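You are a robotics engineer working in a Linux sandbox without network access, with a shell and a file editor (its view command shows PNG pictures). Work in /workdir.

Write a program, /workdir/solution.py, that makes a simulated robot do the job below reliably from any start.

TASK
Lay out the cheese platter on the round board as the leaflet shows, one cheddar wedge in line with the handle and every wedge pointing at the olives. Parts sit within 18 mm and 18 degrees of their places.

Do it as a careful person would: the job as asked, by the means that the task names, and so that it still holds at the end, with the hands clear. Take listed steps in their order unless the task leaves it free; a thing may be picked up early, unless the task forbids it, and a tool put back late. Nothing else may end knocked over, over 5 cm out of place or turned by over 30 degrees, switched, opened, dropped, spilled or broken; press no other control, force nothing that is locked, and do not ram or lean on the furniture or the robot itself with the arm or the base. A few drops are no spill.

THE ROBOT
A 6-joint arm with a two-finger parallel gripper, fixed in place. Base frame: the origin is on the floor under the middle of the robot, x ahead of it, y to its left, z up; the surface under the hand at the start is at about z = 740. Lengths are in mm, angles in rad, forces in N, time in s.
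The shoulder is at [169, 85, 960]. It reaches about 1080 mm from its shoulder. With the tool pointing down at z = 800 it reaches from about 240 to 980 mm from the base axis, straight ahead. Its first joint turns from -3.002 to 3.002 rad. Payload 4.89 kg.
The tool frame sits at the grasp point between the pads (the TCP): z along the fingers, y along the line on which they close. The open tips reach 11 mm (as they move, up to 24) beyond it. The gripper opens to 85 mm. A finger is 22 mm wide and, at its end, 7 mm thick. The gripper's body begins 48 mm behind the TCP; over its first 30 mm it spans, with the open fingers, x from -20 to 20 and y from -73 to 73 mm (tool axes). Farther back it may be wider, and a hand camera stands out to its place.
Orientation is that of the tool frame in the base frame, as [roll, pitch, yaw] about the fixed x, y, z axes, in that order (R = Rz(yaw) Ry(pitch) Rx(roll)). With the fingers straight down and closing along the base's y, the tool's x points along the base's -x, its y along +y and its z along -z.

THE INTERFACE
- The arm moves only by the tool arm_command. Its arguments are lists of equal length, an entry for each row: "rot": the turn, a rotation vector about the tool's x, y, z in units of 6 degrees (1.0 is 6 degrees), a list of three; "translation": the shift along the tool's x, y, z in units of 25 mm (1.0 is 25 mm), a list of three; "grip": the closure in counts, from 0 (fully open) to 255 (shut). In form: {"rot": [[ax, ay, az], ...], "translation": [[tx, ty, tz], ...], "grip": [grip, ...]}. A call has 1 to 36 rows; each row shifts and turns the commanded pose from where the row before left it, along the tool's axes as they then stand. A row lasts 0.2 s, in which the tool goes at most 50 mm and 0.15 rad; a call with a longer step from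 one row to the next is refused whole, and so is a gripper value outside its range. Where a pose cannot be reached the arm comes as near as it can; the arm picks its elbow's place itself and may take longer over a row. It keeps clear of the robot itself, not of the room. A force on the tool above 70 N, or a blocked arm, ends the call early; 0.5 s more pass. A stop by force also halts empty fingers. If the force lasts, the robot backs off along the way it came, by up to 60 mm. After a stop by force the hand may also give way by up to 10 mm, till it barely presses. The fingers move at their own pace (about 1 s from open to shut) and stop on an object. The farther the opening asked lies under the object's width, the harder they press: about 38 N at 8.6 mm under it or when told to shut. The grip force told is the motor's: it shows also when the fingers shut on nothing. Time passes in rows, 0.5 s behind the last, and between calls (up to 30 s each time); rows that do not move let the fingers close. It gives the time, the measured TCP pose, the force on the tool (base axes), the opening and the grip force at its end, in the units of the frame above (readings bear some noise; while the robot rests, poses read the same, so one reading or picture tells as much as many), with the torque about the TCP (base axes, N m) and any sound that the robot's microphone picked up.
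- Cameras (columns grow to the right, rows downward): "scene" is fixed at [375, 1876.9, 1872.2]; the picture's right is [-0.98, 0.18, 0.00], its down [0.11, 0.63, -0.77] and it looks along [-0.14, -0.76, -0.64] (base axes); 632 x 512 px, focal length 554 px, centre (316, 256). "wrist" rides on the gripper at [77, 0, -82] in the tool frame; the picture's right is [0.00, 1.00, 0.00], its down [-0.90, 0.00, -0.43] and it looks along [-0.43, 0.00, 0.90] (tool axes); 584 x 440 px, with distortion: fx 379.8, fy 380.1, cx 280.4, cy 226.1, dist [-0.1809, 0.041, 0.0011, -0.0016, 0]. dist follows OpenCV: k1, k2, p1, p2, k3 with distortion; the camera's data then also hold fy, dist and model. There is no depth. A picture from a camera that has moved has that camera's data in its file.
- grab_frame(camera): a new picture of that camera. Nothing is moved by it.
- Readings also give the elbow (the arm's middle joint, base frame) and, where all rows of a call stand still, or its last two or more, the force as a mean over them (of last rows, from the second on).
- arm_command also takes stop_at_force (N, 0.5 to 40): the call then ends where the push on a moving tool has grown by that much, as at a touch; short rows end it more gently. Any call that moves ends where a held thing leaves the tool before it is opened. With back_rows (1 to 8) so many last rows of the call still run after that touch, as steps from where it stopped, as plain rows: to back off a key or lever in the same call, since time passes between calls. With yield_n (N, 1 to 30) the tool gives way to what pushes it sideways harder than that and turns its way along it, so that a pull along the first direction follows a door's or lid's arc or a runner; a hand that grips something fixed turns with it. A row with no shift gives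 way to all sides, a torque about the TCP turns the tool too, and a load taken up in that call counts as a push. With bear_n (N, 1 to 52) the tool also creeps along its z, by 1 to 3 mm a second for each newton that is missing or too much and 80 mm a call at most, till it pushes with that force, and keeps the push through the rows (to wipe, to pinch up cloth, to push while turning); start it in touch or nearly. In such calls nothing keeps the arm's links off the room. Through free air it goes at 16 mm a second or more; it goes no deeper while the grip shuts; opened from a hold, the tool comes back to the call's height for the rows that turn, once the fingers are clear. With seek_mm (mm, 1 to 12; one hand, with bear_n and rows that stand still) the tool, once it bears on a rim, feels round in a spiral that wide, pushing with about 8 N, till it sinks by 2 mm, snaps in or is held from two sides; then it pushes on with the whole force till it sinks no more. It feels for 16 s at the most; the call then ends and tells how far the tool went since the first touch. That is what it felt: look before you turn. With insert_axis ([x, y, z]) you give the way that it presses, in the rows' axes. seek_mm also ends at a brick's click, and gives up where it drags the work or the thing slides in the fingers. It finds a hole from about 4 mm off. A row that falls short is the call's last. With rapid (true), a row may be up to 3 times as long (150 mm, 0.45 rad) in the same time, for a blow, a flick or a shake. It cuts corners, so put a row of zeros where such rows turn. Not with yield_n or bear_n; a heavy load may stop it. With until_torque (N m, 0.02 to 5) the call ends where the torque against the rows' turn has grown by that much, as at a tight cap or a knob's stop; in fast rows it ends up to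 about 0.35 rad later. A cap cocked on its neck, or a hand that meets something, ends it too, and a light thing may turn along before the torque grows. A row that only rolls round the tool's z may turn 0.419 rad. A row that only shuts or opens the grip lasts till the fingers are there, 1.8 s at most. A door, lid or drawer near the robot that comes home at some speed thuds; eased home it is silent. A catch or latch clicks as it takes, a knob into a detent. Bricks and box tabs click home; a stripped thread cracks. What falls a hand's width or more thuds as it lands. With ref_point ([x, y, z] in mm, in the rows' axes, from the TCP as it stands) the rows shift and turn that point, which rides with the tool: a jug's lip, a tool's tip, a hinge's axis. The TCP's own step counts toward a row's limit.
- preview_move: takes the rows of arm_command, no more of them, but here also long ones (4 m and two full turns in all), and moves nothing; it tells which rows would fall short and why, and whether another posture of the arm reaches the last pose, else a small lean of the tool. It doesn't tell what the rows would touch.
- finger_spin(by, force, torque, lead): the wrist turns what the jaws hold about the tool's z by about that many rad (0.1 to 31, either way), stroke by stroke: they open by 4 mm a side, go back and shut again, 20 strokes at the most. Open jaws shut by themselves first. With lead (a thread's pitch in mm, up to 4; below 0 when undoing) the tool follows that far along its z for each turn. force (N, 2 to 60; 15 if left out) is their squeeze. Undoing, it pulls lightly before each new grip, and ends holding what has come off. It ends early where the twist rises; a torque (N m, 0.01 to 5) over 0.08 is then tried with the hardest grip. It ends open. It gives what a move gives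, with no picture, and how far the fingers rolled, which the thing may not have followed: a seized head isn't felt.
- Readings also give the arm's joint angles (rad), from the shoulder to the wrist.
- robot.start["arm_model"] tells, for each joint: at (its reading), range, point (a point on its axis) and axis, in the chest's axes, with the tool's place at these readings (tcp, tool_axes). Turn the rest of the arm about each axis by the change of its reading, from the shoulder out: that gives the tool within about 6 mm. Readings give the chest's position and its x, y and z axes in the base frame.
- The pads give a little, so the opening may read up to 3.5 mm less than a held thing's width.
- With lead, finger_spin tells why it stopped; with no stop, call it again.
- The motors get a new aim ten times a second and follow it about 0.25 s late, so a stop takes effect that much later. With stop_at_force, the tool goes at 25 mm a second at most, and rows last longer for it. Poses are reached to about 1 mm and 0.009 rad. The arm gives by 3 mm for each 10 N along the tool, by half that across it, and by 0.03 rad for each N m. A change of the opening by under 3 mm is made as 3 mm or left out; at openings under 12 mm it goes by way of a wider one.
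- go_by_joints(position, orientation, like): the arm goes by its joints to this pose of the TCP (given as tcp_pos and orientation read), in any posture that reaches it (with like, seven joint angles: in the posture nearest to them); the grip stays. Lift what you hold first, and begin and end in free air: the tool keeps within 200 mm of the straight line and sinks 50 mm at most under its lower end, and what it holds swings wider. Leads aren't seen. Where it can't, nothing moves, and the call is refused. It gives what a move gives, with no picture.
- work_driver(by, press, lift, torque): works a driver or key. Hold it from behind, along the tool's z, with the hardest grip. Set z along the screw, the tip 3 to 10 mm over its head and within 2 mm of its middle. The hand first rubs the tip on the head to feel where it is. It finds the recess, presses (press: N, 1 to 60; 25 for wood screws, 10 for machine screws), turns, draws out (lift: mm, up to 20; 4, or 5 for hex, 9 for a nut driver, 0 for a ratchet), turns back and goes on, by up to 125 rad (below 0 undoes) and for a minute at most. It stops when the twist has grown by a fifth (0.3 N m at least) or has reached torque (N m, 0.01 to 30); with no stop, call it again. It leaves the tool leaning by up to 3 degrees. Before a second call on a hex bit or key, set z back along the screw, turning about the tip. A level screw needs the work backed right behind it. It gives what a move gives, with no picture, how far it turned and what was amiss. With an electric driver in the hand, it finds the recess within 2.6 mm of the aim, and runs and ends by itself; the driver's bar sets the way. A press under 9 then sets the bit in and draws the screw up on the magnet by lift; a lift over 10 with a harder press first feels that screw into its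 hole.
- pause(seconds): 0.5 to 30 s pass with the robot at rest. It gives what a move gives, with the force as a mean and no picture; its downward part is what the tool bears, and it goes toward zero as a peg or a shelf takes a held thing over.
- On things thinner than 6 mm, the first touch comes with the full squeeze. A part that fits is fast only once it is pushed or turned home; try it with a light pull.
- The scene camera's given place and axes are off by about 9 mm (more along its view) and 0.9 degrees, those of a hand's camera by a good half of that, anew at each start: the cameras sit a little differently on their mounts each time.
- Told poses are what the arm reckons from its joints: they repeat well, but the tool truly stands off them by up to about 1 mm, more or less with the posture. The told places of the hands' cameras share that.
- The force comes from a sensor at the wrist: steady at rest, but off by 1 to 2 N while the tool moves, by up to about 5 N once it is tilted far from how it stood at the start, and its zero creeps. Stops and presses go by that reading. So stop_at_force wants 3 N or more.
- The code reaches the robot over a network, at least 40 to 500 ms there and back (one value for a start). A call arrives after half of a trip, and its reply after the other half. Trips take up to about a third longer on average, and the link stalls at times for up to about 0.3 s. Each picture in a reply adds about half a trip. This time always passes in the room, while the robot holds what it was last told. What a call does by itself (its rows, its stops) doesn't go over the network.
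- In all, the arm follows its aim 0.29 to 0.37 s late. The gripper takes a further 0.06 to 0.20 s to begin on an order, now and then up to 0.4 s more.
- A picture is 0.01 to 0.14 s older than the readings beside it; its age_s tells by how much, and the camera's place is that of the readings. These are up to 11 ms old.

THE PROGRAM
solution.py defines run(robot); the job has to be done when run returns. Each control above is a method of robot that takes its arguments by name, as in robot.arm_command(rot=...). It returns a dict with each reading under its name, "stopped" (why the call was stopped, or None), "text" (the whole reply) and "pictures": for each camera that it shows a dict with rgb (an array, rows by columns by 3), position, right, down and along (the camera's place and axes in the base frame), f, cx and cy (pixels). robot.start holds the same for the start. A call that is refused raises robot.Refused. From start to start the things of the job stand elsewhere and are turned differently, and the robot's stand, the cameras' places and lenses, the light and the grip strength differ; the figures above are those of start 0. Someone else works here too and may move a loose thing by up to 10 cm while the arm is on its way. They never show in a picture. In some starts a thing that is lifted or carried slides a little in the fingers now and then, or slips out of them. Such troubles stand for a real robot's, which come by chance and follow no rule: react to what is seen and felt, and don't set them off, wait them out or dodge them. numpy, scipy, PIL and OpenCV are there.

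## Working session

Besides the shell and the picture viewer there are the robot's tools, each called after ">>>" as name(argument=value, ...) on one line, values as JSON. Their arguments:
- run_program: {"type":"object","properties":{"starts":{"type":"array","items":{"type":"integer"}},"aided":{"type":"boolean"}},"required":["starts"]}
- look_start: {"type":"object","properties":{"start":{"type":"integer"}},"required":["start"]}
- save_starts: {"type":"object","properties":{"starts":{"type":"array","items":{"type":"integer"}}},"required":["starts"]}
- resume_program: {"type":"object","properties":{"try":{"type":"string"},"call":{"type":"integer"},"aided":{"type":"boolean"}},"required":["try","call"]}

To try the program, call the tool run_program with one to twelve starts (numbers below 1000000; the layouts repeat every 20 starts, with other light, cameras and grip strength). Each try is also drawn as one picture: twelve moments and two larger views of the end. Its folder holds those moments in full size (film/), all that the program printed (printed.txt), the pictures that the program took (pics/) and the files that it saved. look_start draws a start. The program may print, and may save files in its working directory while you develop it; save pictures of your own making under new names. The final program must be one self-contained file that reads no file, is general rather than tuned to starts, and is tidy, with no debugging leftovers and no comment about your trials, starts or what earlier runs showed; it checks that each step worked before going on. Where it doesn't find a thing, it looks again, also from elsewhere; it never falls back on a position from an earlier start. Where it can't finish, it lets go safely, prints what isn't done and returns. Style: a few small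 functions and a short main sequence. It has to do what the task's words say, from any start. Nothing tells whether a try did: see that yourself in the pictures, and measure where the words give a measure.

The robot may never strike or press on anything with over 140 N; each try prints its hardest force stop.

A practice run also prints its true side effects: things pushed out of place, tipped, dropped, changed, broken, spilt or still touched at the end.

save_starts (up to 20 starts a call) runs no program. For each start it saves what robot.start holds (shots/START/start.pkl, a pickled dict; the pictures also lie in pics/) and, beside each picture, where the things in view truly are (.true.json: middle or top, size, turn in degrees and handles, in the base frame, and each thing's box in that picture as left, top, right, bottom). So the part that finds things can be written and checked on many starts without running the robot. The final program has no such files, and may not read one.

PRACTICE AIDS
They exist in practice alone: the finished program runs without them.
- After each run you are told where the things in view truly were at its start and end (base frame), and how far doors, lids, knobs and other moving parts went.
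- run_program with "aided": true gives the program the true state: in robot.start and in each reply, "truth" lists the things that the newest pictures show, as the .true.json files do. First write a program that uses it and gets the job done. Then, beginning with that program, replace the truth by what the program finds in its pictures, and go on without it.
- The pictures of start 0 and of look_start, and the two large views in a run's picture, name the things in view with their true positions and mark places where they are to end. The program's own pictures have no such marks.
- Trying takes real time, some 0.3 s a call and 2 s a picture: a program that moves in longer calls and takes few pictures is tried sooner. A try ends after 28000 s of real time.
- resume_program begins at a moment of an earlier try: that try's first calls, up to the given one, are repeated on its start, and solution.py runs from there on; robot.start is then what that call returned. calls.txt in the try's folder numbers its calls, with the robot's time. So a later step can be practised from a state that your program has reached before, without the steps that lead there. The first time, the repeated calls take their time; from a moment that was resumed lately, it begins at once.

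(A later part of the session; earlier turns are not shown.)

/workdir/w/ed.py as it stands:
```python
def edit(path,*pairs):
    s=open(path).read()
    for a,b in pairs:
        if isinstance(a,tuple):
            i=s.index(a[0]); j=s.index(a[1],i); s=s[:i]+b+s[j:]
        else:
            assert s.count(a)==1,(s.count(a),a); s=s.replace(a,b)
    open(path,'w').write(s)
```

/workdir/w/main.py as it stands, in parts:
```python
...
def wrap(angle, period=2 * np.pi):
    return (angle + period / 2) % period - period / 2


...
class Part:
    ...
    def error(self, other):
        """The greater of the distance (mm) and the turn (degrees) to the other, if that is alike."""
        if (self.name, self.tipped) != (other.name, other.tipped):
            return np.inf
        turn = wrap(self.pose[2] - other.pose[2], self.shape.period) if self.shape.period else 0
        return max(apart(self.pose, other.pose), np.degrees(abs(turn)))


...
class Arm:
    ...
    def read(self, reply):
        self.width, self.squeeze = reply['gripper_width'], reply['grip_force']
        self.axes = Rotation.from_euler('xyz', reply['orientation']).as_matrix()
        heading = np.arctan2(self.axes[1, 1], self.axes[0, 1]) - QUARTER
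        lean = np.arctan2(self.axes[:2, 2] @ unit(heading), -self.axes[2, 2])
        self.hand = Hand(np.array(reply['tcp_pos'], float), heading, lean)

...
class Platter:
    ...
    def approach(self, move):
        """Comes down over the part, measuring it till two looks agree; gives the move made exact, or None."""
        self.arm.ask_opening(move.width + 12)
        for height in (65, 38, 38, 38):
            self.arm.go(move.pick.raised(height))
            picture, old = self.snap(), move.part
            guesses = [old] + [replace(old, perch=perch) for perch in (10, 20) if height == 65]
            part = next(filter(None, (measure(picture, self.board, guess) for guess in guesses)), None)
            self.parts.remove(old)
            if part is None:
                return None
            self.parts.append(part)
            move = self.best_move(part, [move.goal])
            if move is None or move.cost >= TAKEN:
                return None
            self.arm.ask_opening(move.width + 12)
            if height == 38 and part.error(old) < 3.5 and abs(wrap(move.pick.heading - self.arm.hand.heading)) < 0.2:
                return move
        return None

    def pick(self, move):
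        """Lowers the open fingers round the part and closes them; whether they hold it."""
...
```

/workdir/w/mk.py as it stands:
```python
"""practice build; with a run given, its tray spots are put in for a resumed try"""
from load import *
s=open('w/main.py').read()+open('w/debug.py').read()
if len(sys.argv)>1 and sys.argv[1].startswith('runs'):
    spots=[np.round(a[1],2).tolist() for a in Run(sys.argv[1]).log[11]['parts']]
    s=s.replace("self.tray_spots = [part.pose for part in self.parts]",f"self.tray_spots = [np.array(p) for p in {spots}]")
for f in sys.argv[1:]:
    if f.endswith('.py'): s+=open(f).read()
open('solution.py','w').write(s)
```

```bash
cd /workdir && export OMP_NUM_THREADS=1 OPENBLAS_NUM_THREADS=1 && cp w/main.py w/main_v4.py && python - <<'E'
import sys; sys.path.insert(0,'w')
from ed import edit
edit('w/main.py',
("        for height in (65, 38, 38, 38):\n","        for height, turn_left in ((65, 0), (38, 0.2), (38, 0.2), (38, np.inf)):\n"),
("            if height == 38 and part.error(old) < 3.5 and abs(wrap(move.pick.heading - self.arm.hand.heading)) < 0.2:\n",
 "            if part.error(old) < 3.5 and abs(wrap(move.pick.heading - self.arm.hand.heading)) < turn_left:\n"))
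E
python w/mk.py && awk 'length>120' w/main.py | wc -l && diff <(head -901 solution.py) w/main.py && tail -5 solution.py | cut -c1-100 && python -c "import ast;ast.parse(open('solution.py').read())"; ls runs | tail -5
```

```text
0
        _run(R())
    finally:
        print('\n'.join(loud[:6]), len(loud), 'events')
        print('time', T(), 'cpu', round(time.process_time() - t0), 'pics', len(log), 'worst', sorted
        open('log.txt', 'w').write('\n'.join(lines) + '\n'); pickle.dump(log, open('log.pkl', 'wb'))
037_start56
038_start56
039_start34
039_start56
040_start56
```

>>> run_program(starts=[56,57,58,61,64,71], aided=true)

```text
start 56: the program ran to its end; ended at 675 s after 292 calls; force stops 0; side effects: none; picture: runs/041_start56/film.png
truly, at the start (base frame, mm): round board middle [594.0, -240.0, 748.0], turned -135.0 degrees; small olive bowl middle [399.0, -532.0, 761.0], turned -142.0 degrees; thick cheddar wedge middle [903.0, -1.0, 754.0], turned -43.0 degrees; thick brie wedge middle [831.0, 65.0, 755.0], turned -40.0 degrees; cranberry cheese bar middle [761.0, 130.0, 753.0], turned -128.0 degrees; ham roll middle [322.0, -315.0, 753.0], turned -145.0 degrees; honey pot middle [420.0, -438.0, 758.0], turned -142.0 degrees; salami rose middle [368.0, -373.0, 756.0], turned -142.0 degrees; thick cheddar wedge middle [853.0, -55.0, 754.0], turned -39.0 degrees; thick brie wedge middle [781.0, 11.0, 755.0], turned -43.0 degrees; cranberry cheese bar middle [711.0, 75.0, 753.0], turned -132.0 degrees; ham roll middle [264.0, -361.0, 753.0], turned -142.0 degrees; almond pot middle [354.0, -475.0, 758.0], turned -142.0 degrees; salami rose middle [310.0, -419.0, 756.0], turned -92.0 degrees; thick cheddar wedge middle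 [803.0, -110.0, 754.0], turned -35.0 degrees; thick brie wedge middle [731.0, -44.0, 755.0], turned -46.0 degrees
truly, at the end (base frame, mm): round board middle [594.0, -240.0, 748.0], turned -135.0 degrees; small olive bowl middle [575.0, -219.0, 773.0], turned -97.0 degrees; thick cheddar wedge middle [497.0, -238.0, 766.0], turned -166.0 degrees; thick brie wedge middle [517.0, -162.0, 767.0], turned 134.0 degrees; cranberry cheese bar middle [609.0, -81.0, 765.0], turned 75.0 degrees; ham roll middle [536.0, -356.0, 765.0], turned -105.0 degrees; honey pot middle [692.0, -253.0, 770.0], turned -141.0 degrees; salami rose middle [453.0, -186.0, 768.0], turned -170.0 degrees; thick cheddar wedge middle [594.0, -142.0, 766.0], turned 76.0 degrees; thick brie wedge middle [552.0, -299.0, 767.0], turned -105.0 degrees; cranberry cheese bar middle [673.0, -317.0, 765.0], turned -45.0 degrees; ham roll middle [476.0, -120.0, 765.0], turned -45.0 degrees; almond pot middle [543.0, -98.0, 770.0], turned -37.0 degrees; salami rose middle [606.0, -338.0, 768.0], turned -16.0 degrees; thick cheddar wedge middle [628.0, -274.0, 766.0], turned -44.0 degrees; thick brie wedge middle [649.0, -197.0, 767.0], turned 14.0 degrees
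The platter is laid out.
 0 events
time 674.0 cpu 63 pics 69 worst [('brie', 5.0), ('brie', 4.3), ('bar', 3.7)]

start 57: the program ran to its end; ended at 580 s after 291 calls; force stops 0; side effects: none; picture: runs/041_start57/film.png
truly, at the start (base frame, mm): round board middle [629.0, -205.0, 748.0], turned -135.0 degrees; small olive bowl middle [460.0, -470.0, 761.0], turned -130.0 degrees; thick cheddar wedge middle [946.0, 63.0, 754.0], turned -37.0 degrees; thick brie wedge middle [868.0, 122.0, 755.0], turned -34.0 degrees; cranberry cheese bar middle [792.0, 178.0, 753.0], turned -122.0 degrees; ham roll middle [341.0, -273.0, 753.0], turned -133.0 degrees; honey pot middle [461.0, -375.0, 758.0], turned -130.0 degrees; salami rose middle [398.0, -321.0, 756.0], turned -130.0 degrees; thick cheddar wedge middle [902.0, 4.0, 754.0], turned -33.0 degrees; thick brie wedge middle [824.0, 62.0, 755.0], turned -37.0 degrees; cranberry cheese bar middle [748.0, 119.0, 753.0], turned -126.0 degrees; ham roll middle [293.0, -330.0, 753.0], turned -130.0 degrees; almond pot middle [404.0, -423.0, 758.0], turned -130.0 degrees; salami rose middle [350.0, -378.0, 756.0], turned -80.0 degrees; thick cheddar wedge middle [858.0, -56.0, 754.0], turned -29.0 degrees; thick brie wedge middle [779.0, 3.0, 755.0], turned -40.0 degrees
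truly, at the end (base frame, mm): round board middle [629.0, -205.0, 748.0], turned -135.0 degrees; small olive bowl middle [611.0, -185.0, 773.0], turned -100.0 degrees; thick cheddar wedge middle [537.0, -204.0, 766.0], turned -165.0 degrees; thick brie wedge middle [556.0, -129.0, 767.0], turned 135.0 degrees; cranberry cheese bar middle [709.0, -284.0, 765.0], turned -45.0 degrees; ham roll middle [513.0, -87.0, 765.0], turned -45.0 degrees; honey pot middle [730.0, -219.0, 770.0], turned -144.0 degrees; salami rose middle [491.0, -152.0, 768.0], turned -87.0 degrees; thick cheddar wedge middle [631.0, -110.0, 766.0], turned 75.0 degrees; thick brie wedge middle [591.0, -257.0, 767.0], turned -105.0 degrees; cranberry cheese bar middle [475.0, -219.0, 765.0], turned -165.0 degrees; ham roll middle [573.0, -323.0, 765.0], turned -105.0 degrees; almond pot middle [580.0, -65.0, 770.0], turned -41.0 degrees; salami rose middle [643.0, -304.0, 768.0], turned -6.0 degrees; thick cheddar wedge middle [666.0, -239.0, 766.0], turned -46.0 degrees; thick brie wedge middle [685.0, -164.0, 767.0], turned 15.0 degrees
The platter is laid out.
 0 events
time 579.5 cpu 66 pics 69 worst [('cheddar', 4.5), ('ham', 4.4), ('honey', 3.1)]

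start 58: the program ran to its end; ended at 712 s after 312 calls; force stops 0; side effects: none; picture: runs/041_start58/film.png
truly, at the start (base frame, mm): round board middle [700.0, -134.0, 748.0], turned -135.0 degrees; small olive bowl middle [510.0, -429.0, 761.0], turned -140.0 degrees; thick cheddar wedge middle [1012.0, 95.0, 754.0], turned -48.0 degrees; thick brie wedge middle [947.0, 169.0, 755.0], turned -45.0 degrees; cranberry cheese bar middle [884.0, 240.0, 753.0], turned -133.0 degrees; ham roll middle [429.0, -214.0, 753.0], turned -143.0 degrees; honey pot middle [529.0, -335.0, 758.0], turned -140.0 degrees; salami rose middle [476.0, -271.0, 756.0], turned -140.0 degrees; thick cheddar wedge middle [957.0, 46.0, 754.0], turned -44.0 degrees; thick brie wedge middle [892.0, 120.0, 755.0], turned -48.0 degrees; cranberry cheese bar middle [829.0, 191.0, 753.0], turned -137.0 degrees; ham roll middle [372.0, -261.0, 753.0], turned -140.0 degrees; almond pot middle [464.0, -373.0, 758.0], turned -140.0 degrees; salami rose middle [419.0, -318.0, 756.0], turned -90.0 degrees; thick cheddar wedge middle [901.0, -3.0, 754.0], turned -40.0 degrees; thick brie wedge middle [836.0, 70.0, 755.0], turned -51.0 degrees
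truly, at the end (base frame, mm): round board middle [700.0, -134.0, 748.0], turned -135.0 degrees; small olive bowl middle [680.0, -114.0, 773.0], turned -127.0 degrees; thick cheddar wedge middle [604.0, -133.0, 766.0], turned -165.0 degrees; thick brie wedge middle [660.0, -188.0, 767.0], turned -105.0 degrees; cranberry cheese bar middle [716.0, 23.0, 765.0], turned -105.0 degrees; ham roll middle [579.0, -13.0, 765.0], turned 135.0 degrees; honey pot middle [799.0, -146.0, 770.0], turned 131.0 degrees; salami rose middle [711.0, -233.0, 768.0], turned -96.0 degrees; thick cheddar wedge middle [700.0, -37.0, 766.0], turned 75.0 degrees; thick brie wedge middle [622.0, -54.0, 767.0], turned 135.0 degrees; cranberry cheese bar middle [780.0, -211.0, 765.0], turned -45.0 degrees; ham roll middle [643.0, -249.0, 765.0], turned -105.0 degrees; almond pot middle [648.0, 7.0, 770.0], turned -48.0 degrees; salami rose middle [560.0, -82.0, 768.0], turned -120.0 degrees; thick cheddar wedge middle [734.0, -168.0, 766.0], turned -45.0 degrees; thick brie wedge middle [755.0, -92.0, 767.0], turned 15.0 degrees
The platter is laid out.
 111.9 #20 TRUTH moved small olive bowl [510.0, -429.0, 761.0] [552.0, -391.0, 761.0] -142.0 0
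 111.9 #20 LOST at hover olives [ 510.6 -428.5    0. ]
 116.0 #21 CHECK oli0 che3 bri3 hon1 alm1 cra1 ros3 bar3 ham3 worst None 3 events
time 711.0 cpu 93 pics 79 worst [('brie', 5.9), ('cheddar', 3.0), ('rose', 2.8)]

start 61: the program ran to its end; ended at 583 s after 292 calls; force stops 0; side effects: none; picture: runs/041_start61/film.png
truly, at the start (base frame, mm): round board middle [700.0, -134.0, 748.0], turned -135.0 degrees; small olive bowl middle [534.0, -416.0, 761.0], turned -138.0 degrees; thick cheddar wedge middle [1014.0, 98.0, 754.0], turned -51.0 degrees; thick brie wedge middle [952.0, 174.0, 755.0], turned -48.0 degrees; cranberry cheese bar middle [892.0, 248.0, 753.0], turned -136.0 degrees; ham roll middle [445.0, -204.0, 753.0], turned -141.0 degrees; honey pot middle [549.0, -321.0, 758.0], turned -138.0 degrees; salami rose middle [494.0, -259.0, 756.0], turned -138.0 degrees; thick cheddar wedge middle [956.0, 51.0, 754.0], turned -47.0 degrees; thick brie wedge middle [895.0, 127.0, 755.0], turned -51.0 degrees; cranberry cheese bar middle [835.0, 201.0, 753.0], turned -140.0 degrees; ham roll middle [390.0, -253.0, 753.0], turned -138.0 degrees; almond pot middle [486.0, -361.0, 758.0], turned -138.0 degrees; salami rose middle [439.0, -308.0, 756.0], turned -88.0 degrees; thick cheddar wedge middle [899.0, 5.0, 754.0], turned -43.0 degrees; thick brie wedge middle [837.0, 81.0, 755.0], turned -54.0 degrees
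truly, at the end (base frame, mm): round board middle [700.0, -134.0, 748.0], turned -135.0 degrees; small olive bowl middle [680.0, -114.0, 773.0], turned -109.0 degrees; thick cheddar wedge middle [603.0, -132.0, 766.0], turned -163.0 degrees; thick brie wedge middle [659.0, -189.0, 767.0], turned -104.0 degrees; cranberry cheese bar middle [543.0, -150.0, 765.0], turned -165.0 degrees; ham roll middle [578.0, -13.0, 765.0], turned 135.0 degrees; honey pot middle [799.0, -145.0, 770.0], turned -139.0 degrees; salami rose middle [710.0, -233.0, 768.0], turned -93.0 degrees; thick cheddar wedge middle [699.0, -37.0, 766.0], turned 74.0 degrees; thick brie wedge middle [623.0, -57.0, 767.0], turned 134.0 degrees; cranberry cheese bar middle [778.0, -210.0, 765.0], turned -45.0 degrees; ham roll middle [642.0, -248.0, 765.0], turned -105.0 degrees; almond pot middle [648.0, 7.0, 770.0], turned -48.0 degrees; salami rose middle [558.0, -82.0, 768.0], turned -119.0 degrees; thick cheddar wedge middle [734.0, -168.0, 766.0], turned -45.0 degrees; thick brie wedge middle [752.0, -92.0, 767.0], turned 15.0 degrees
The platter is laid out.
 0 events
time 582.5 cpu 69 pics 69 worst [('brie', 4.2), ('ham', 3.2), ('cheddar', 3.1)]

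start 64: the program ran to its end; ended at 648 s after 313 calls; force stops 0; side effects: none; picture: runs/041_start64/film.png
truly, at the start (base frame, mm): round board middle [629.0, -205.0, 748.0], turned -135.0 degrees; small olive bowl middle [460.0, -481.0, 761.0], turned -133.0 degrees; thick cheddar wedge middle [948.0, 51.0, 754.0], turned -41.0 degrees; thick brie wedge middle [874.0, 116.0, 755.0], turned -38.0 degrees; cranberry cheese bar middle [803.0, 178.0, 753.0], turned -126.0 degrees; ham roll middle [353.0, -277.0, 753.0], turned -136.0 degrees; honey pot middle [467.0, -385.0, 758.0], turned -133.0 degrees; salami rose middle [407.0, -328.0, 756.0], turned -133.0 degrees; thick cheddar wedge middle [899.0, -5.0, 754.0], turned -37.0 degrees; thick brie wedge middle [826.0, 60.0, 755.0], turned -41.0 degrees; cranberry cheese bar middle [754.0, 122.0, 753.0], turned -130.0 degrees; ham roll middle [302.0, -331.0, 753.0], turned -133.0 degrees; almond pot middle [407.0, -430.0, 758.0], turned -133.0 degrees; salami rose middle [356.0, -382.0, 756.0], turned -83.0 degrees; thick cheddar wedge middle [851.0, -60.0, 754.0], turned -33.0 degrees; thick brie wedge middle [777.0, 4.0, 755.0], turned -44.0 degrees
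truly, at the end (base frame, mm): round board middle [629.0, -205.0, 748.0], turned -135.0 degrees; small olive bowl middle [607.0, -185.0, 773.0], turned -104.0 degrees; thick cheddar wedge middle [534.0, -206.0, 766.0], turned -166.0 degrees; thick brie wedge middle [555.0, -132.0, 767.0], turned 134.0 degrees; cranberry cheese bar middle [707.0, -286.0, 765.0], turned -45.0 degrees; ham roll middle [510.0, -87.0, 765.0], turned -45.0 degrees; honey pot middle [728.0, -216.0, 770.0], turned -149.0 degrees; salami rose middle [488.0, -153.0, 768.0], turned -89.0 degrees; thick cheddar wedge middle [630.0, -112.0, 766.0], turned 76.0 degrees; thick brie wedge middle [589.0, -258.0, 767.0], turned -106.0 degrees; cranberry cheese bar middle [473.0, -220.0, 765.0], turned -165.0 degrees; ham roll middle [573.0, -320.0, 765.0], turned -105.0 degrees; almond pot middle [575.0, -66.0, 770.0], turned -43.0 degrees; salami rose middle [640.0, -306.0, 768.0], turned -10.0 degrees; thick cheddar wedge middle [663.0, -241.0, 766.0], turned -46.0 degrees; thick brie wedge middle [683.0, -165.0, 767.0], turned 14.0 degrees
The platter is laid out.
 154.7 #27 TRUTH moved thick cheddar wedge [899.0, -5.0, 754.0] [851.0, -29.0, 754.0] -38.0 0
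 154.7 #27 LOST at hover cheddar [899.4  -5.8   5.6]
 158.9 #28 CHECK oli1 che2 bri3 hon1 alm1 cra1 ros3 bar3 ham3 worst ('olives', 2.1) 3 events
time 647.5 cpu 91 pics 80 worst [('almonds', 2.1), ('rose', 2.1), ('cheddar', 2.0)]

start 71: the program ran to its end; ended at 571 s after 289 calls; force stops 0; side effects: none; picture: runs/041_start71/film.png
truly, at the start (base frame, mm): round board middle [629.0, -276.0, 748.0], turned -135.0 degrees; small olive bowl middle [459.0, -575.0, 761.0], turned -131.0 degrees; thick cheddar wedge middle [959.0, -15.0, 754.0], turned -38.0 degrees; thick brie wedge middle [882.0, 46.0, 755.0], turned -35.0 degrees; cranberry cheese bar middle [808.0, 105.0, 753.0], turned -123.0 degrees; ham roll middle [342.0, -377.0, 753.0], turned -134.0 degrees; honey pot middle [461.0, -479.0, 758.0], turned -131.0 degrees; salami rose middle [398.0, -425.0, 756.0], turned -131.0 degrees; thick cheddar wedge middle [914.0, -73.0, 754.0], turned -34.0 degrees; thick brie wedge middle [837.0, -12.0, 755.0], turned -38.0 degrees; cranberry cheese bar middle [762.0, 47.0, 753.0], turned -127.0 degrees; ham roll middle [294.0, -433.0, 753.0], turned -131.0 degrees; almond pot middle [404.0, -528.0, 758.0], turned -131.0 degrees; salami rose middle [350.0, -481.0, 756.0], turned -81.0 degrees; thick cheddar wedge middle [868.0, -131.0, 754.0], turned -30.0 degrees; thick brie wedge middle [791.0, -70.0, 755.0], turned -41.0 degrees
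truly, at the end (base frame, mm): round board middle [629.0, -276.0, 748.0], turned -135.0 degrees; small olive bowl middle [608.0, -256.0, 773.0], turned -116.0 degrees; thick cheddar wedge middle [532.0, -275.0, 766.0], turned -166.0 degrees; thick brie wedge middle [551.0, -198.0, 767.0], turned 134.0 degrees; cranberry cheese bar middle [707.0, -352.0, 765.0], turned -45.0 degrees; ham roll middle [508.0, -155.0, 765.0], turned -45.0 degrees; honey pot middle [727.0, -287.0, 770.0], turned -51.0 degrees; salami rose middle [487.0, -223.0, 768.0], turned -162.0 degrees; thick cheddar wedge middle [627.0, -179.0, 766.0], turned 76.0 degrees; thick brie wedge middle [587.0, -330.0, 767.0], turned -104.0 degrees; cranberry cheese bar middle [472.0, -292.0, 765.0], turned -165.0 degrees; ham roll middle [570.0, -390.0, 765.0], turned -105.0 degrees; almond pot middle [576.0, -134.0, 770.0], turned -41.0 degrees; salami rose middle [638.0, -375.0, 768.0], turned -6.0 degrees; thick cheddar wedge middle [663.0, -310.0, 766.0], turned -45.0 degrees; thick brie wedge middle [682.0, -233.0, 767.0], turned 14.0 degrees
The platter is laid out.
 0 events
time 571.0 cpu 61 pics 68 worst [('ham', 3.4), ('cheddar', 2.7), ('brie', 2.5)]
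```

```bash
cd /workdir && export OMP_NUM_THREADS=1 OPENBLAS_NUM_THREADS=1 && cat w/score.py && python w/score.py runs/041_*; ls runs/041_start56; grep -h "pick\|carry" runs/041_start56/log.txt | head -50
```

```text
"""true final errors of aided runs, from the last logged truth"""
from ev import *
for d in sys.argv[1:]:
    r=Run(d); T=r.log[-1]['truth']; t=T[0]; h=np.radians(t['yaw']+90); b=S.Board(np.append(np.array(t['centre'][:2])-28.5*S.unit(h),h),None,None)
    E=sorted([(round(float(min(q.error(g) for g in b.places(q.name))),1),q.name) for q in truths(r.log[-1])])[::-1]
    print(d,len(E),E[:3],[(t['name'],t['tilt']) for t in T if t['tilt']>=5])
runs/041_start56 15 [(5.1, 'brie'), (4.2, 'brie'), (3.8, 'bar')] []
runs/041_start57 15 [(3.4, 'ham'), (3.2, 'almonds'), (3.0, 'brie')] []
runs/041_start58 15 [(6.4, 'brie'), (2.6, 'ham'), (2.5, 'cheddar')] []
runs/041_start61 15 [(3.4, 'ham'), (3.4, 'brie'), (3.0, 'cheddar')] []
runs/041_start64 15 [(2.3, 'bar'), (2.0, 'cheddar'), (2.0, 'almonds')] []
runs/041_start71 15 [(4.8, 'brie'), (3.2, 'brie'), (3.0, 'rose')] []
calls.txt
film
film.png
log.pkl
log.txt
pics
printed.txt
solution.py
  71.7 #14 pick olives [-0.1 -0.1  0.5] 54.5 33.3
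  80.0 #14 carry [ 0.2 -0.8  3.6] 54.5 34.1
 100.6 #17 pick cheddar [-0.3  0.3  0.5] 25.2 26.8
 107.4 #17 carry [-0.  -0.5  0.9] 25.2 26.4
 128.9 #20 pick cheddar [-0.3 -0.7 -0.2] 25.2 32.9
 137.9 #20 carry [ 0.3 -0.1 -0.1] 25.2 32.9
 162.7 #23 pick cheddar [-0.2 -0.5 -0.5] 25.2 31.8
 174.1 #23 carry [ 0.2  0.2 -0.1] 25.2 32.5
 197.8 #26 pick brie [0.4 0.7 0.4] 25.6 11.3
 204.8 #26 carry [0.6 0.4 0.5] 25.6 11.5
 226.7 #29 pick brie [-0.2  0.7  0.8] 25.6 14.2
 236.5 #29 carry [ 0.4 -0.1  1.7] 23.2 4.6
 262.4 #32 pick brie [-0.1 -0.2  0.1] 25.6 10.9
 273.4 #32 carry [-0.2  0.3  0. ] 25.6 10.7
 296.3 #35 pick honey [ 0.2  0.3 -0.7] 44.8 25.5
 304.2 #35 carry [-0.1 -0.1  0.8] 44.8 25.7
 327.4 #38 pick almonds [ 0.3  0.2 -0. ] 45.2 25.3
 337.2 #38 carry [-0.1 -0.4 -0.1] 45.2 25.7
 360.7 #41 pick cranberries [ 0.3 -0.4  0.4] 45.2 26.7
 368.2 #41 carry [-0.5  0.6  0.5] 45.2 25.9
 390.6 #44 pick rose [ 0.3 -0.1 -0.2] 33.6 26.3
 397.4 #44 carry [-0.5 -0.3 -0.1] 33.6 26.3
 421.0 #47 pick rose [-0.5 -0.4  0.1] 33.2 26.8
 429.4 #47 carry [ 0.1 -0.3  0.4] 33.2 26.1
 452.1 #50 pick rose [ 0.2 -0.1  0.2] 33.2 25.6
 463.5 #50 carry [0.8 0.6 0.4] 33.2 25.4
 484.9 #53 pick bar [-0.2  0.5  0.2] 21.6 37.4
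 497.2 #53 carry [0.  0.  2.4] 21.6 36.5
 519.8 #56 pick bar [-0.1  0.3 -0.2] 21.6 37.1
 529.1 #56 carry [-0.3 -1.  -0.1] 21.6 36.8
 552.3 #59 pick bar [ 0.3 -0.   0.6] 41.2 26.8
 562.0 #59 carry [-0.6  0.1  1.3] 41.2 26.6
 586.4 #62 pick ham [-0.1 -0.  -0.2] 48.9 1.5
 594.5 #62 carry [ 0.  -0.7 -0.2] 48.9 1.3
 619.0 #65 pick ham [ 0.3 -0.2  0.7] 48.9 1.1
 628.9 #65 carry [ 0.4 -0.2  1.8] 48.9 1.3
 652.7 #68 pick ham [-0.3  0.5  0.1] 48.9 1.5
 667.0 #68 carry [-0.8 -0.4  0.6] 48.9 1.5
```

View /workdir/runs/041_start56/film.png

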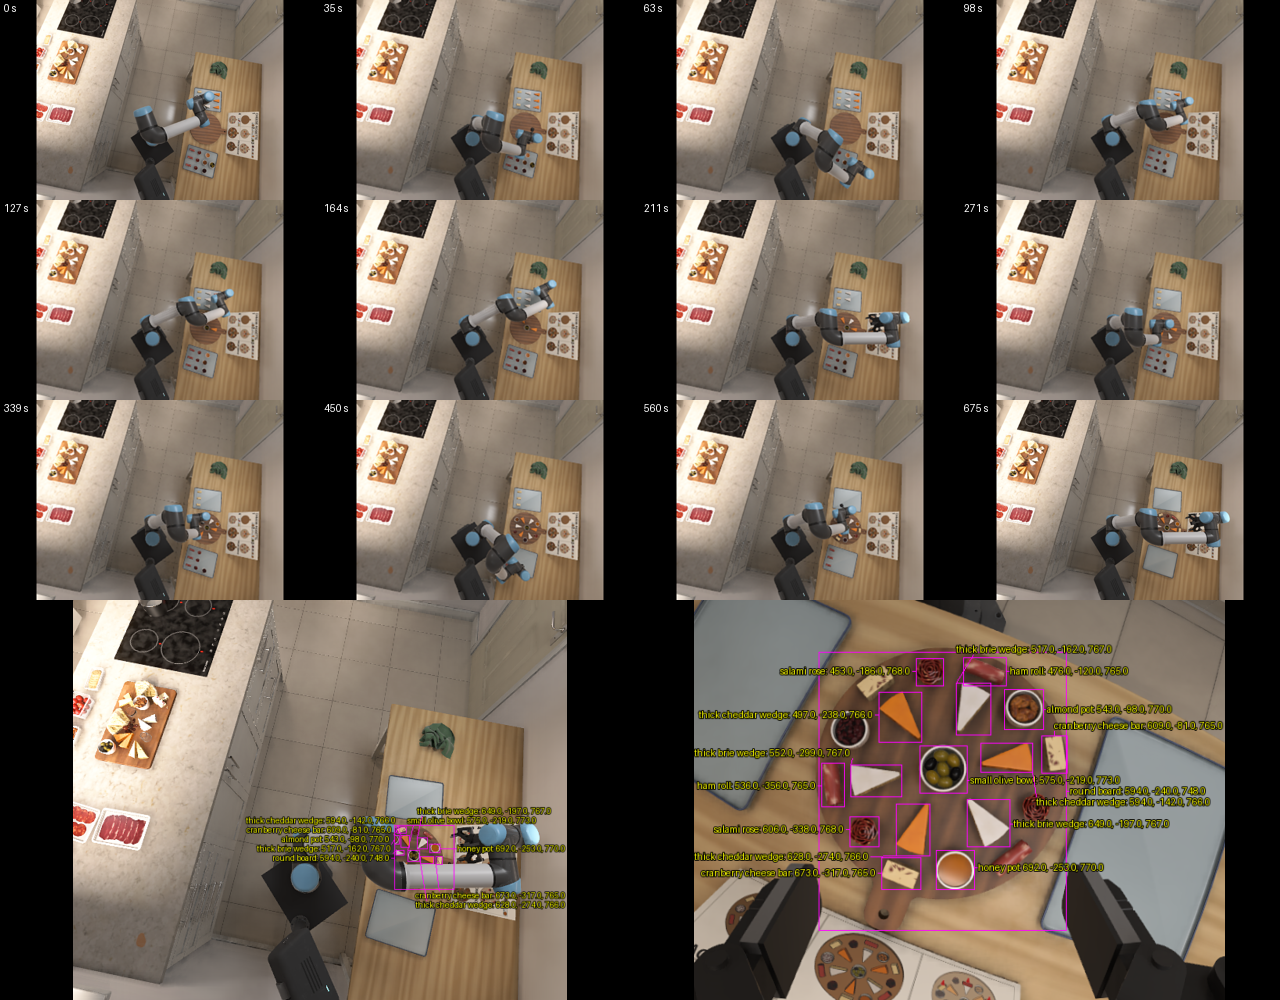

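```bash
cd /workdir && cp w/main.py solution.py && grep -n "truth\|pickle\|open(" solution.py; python -m pyflakes solution.py 2>&1 | head; md5sum solution.py
```

```text
python3.13: No module named pyflakes
96734e4a7386fecb683e88ae90d0f122  solution.py
```

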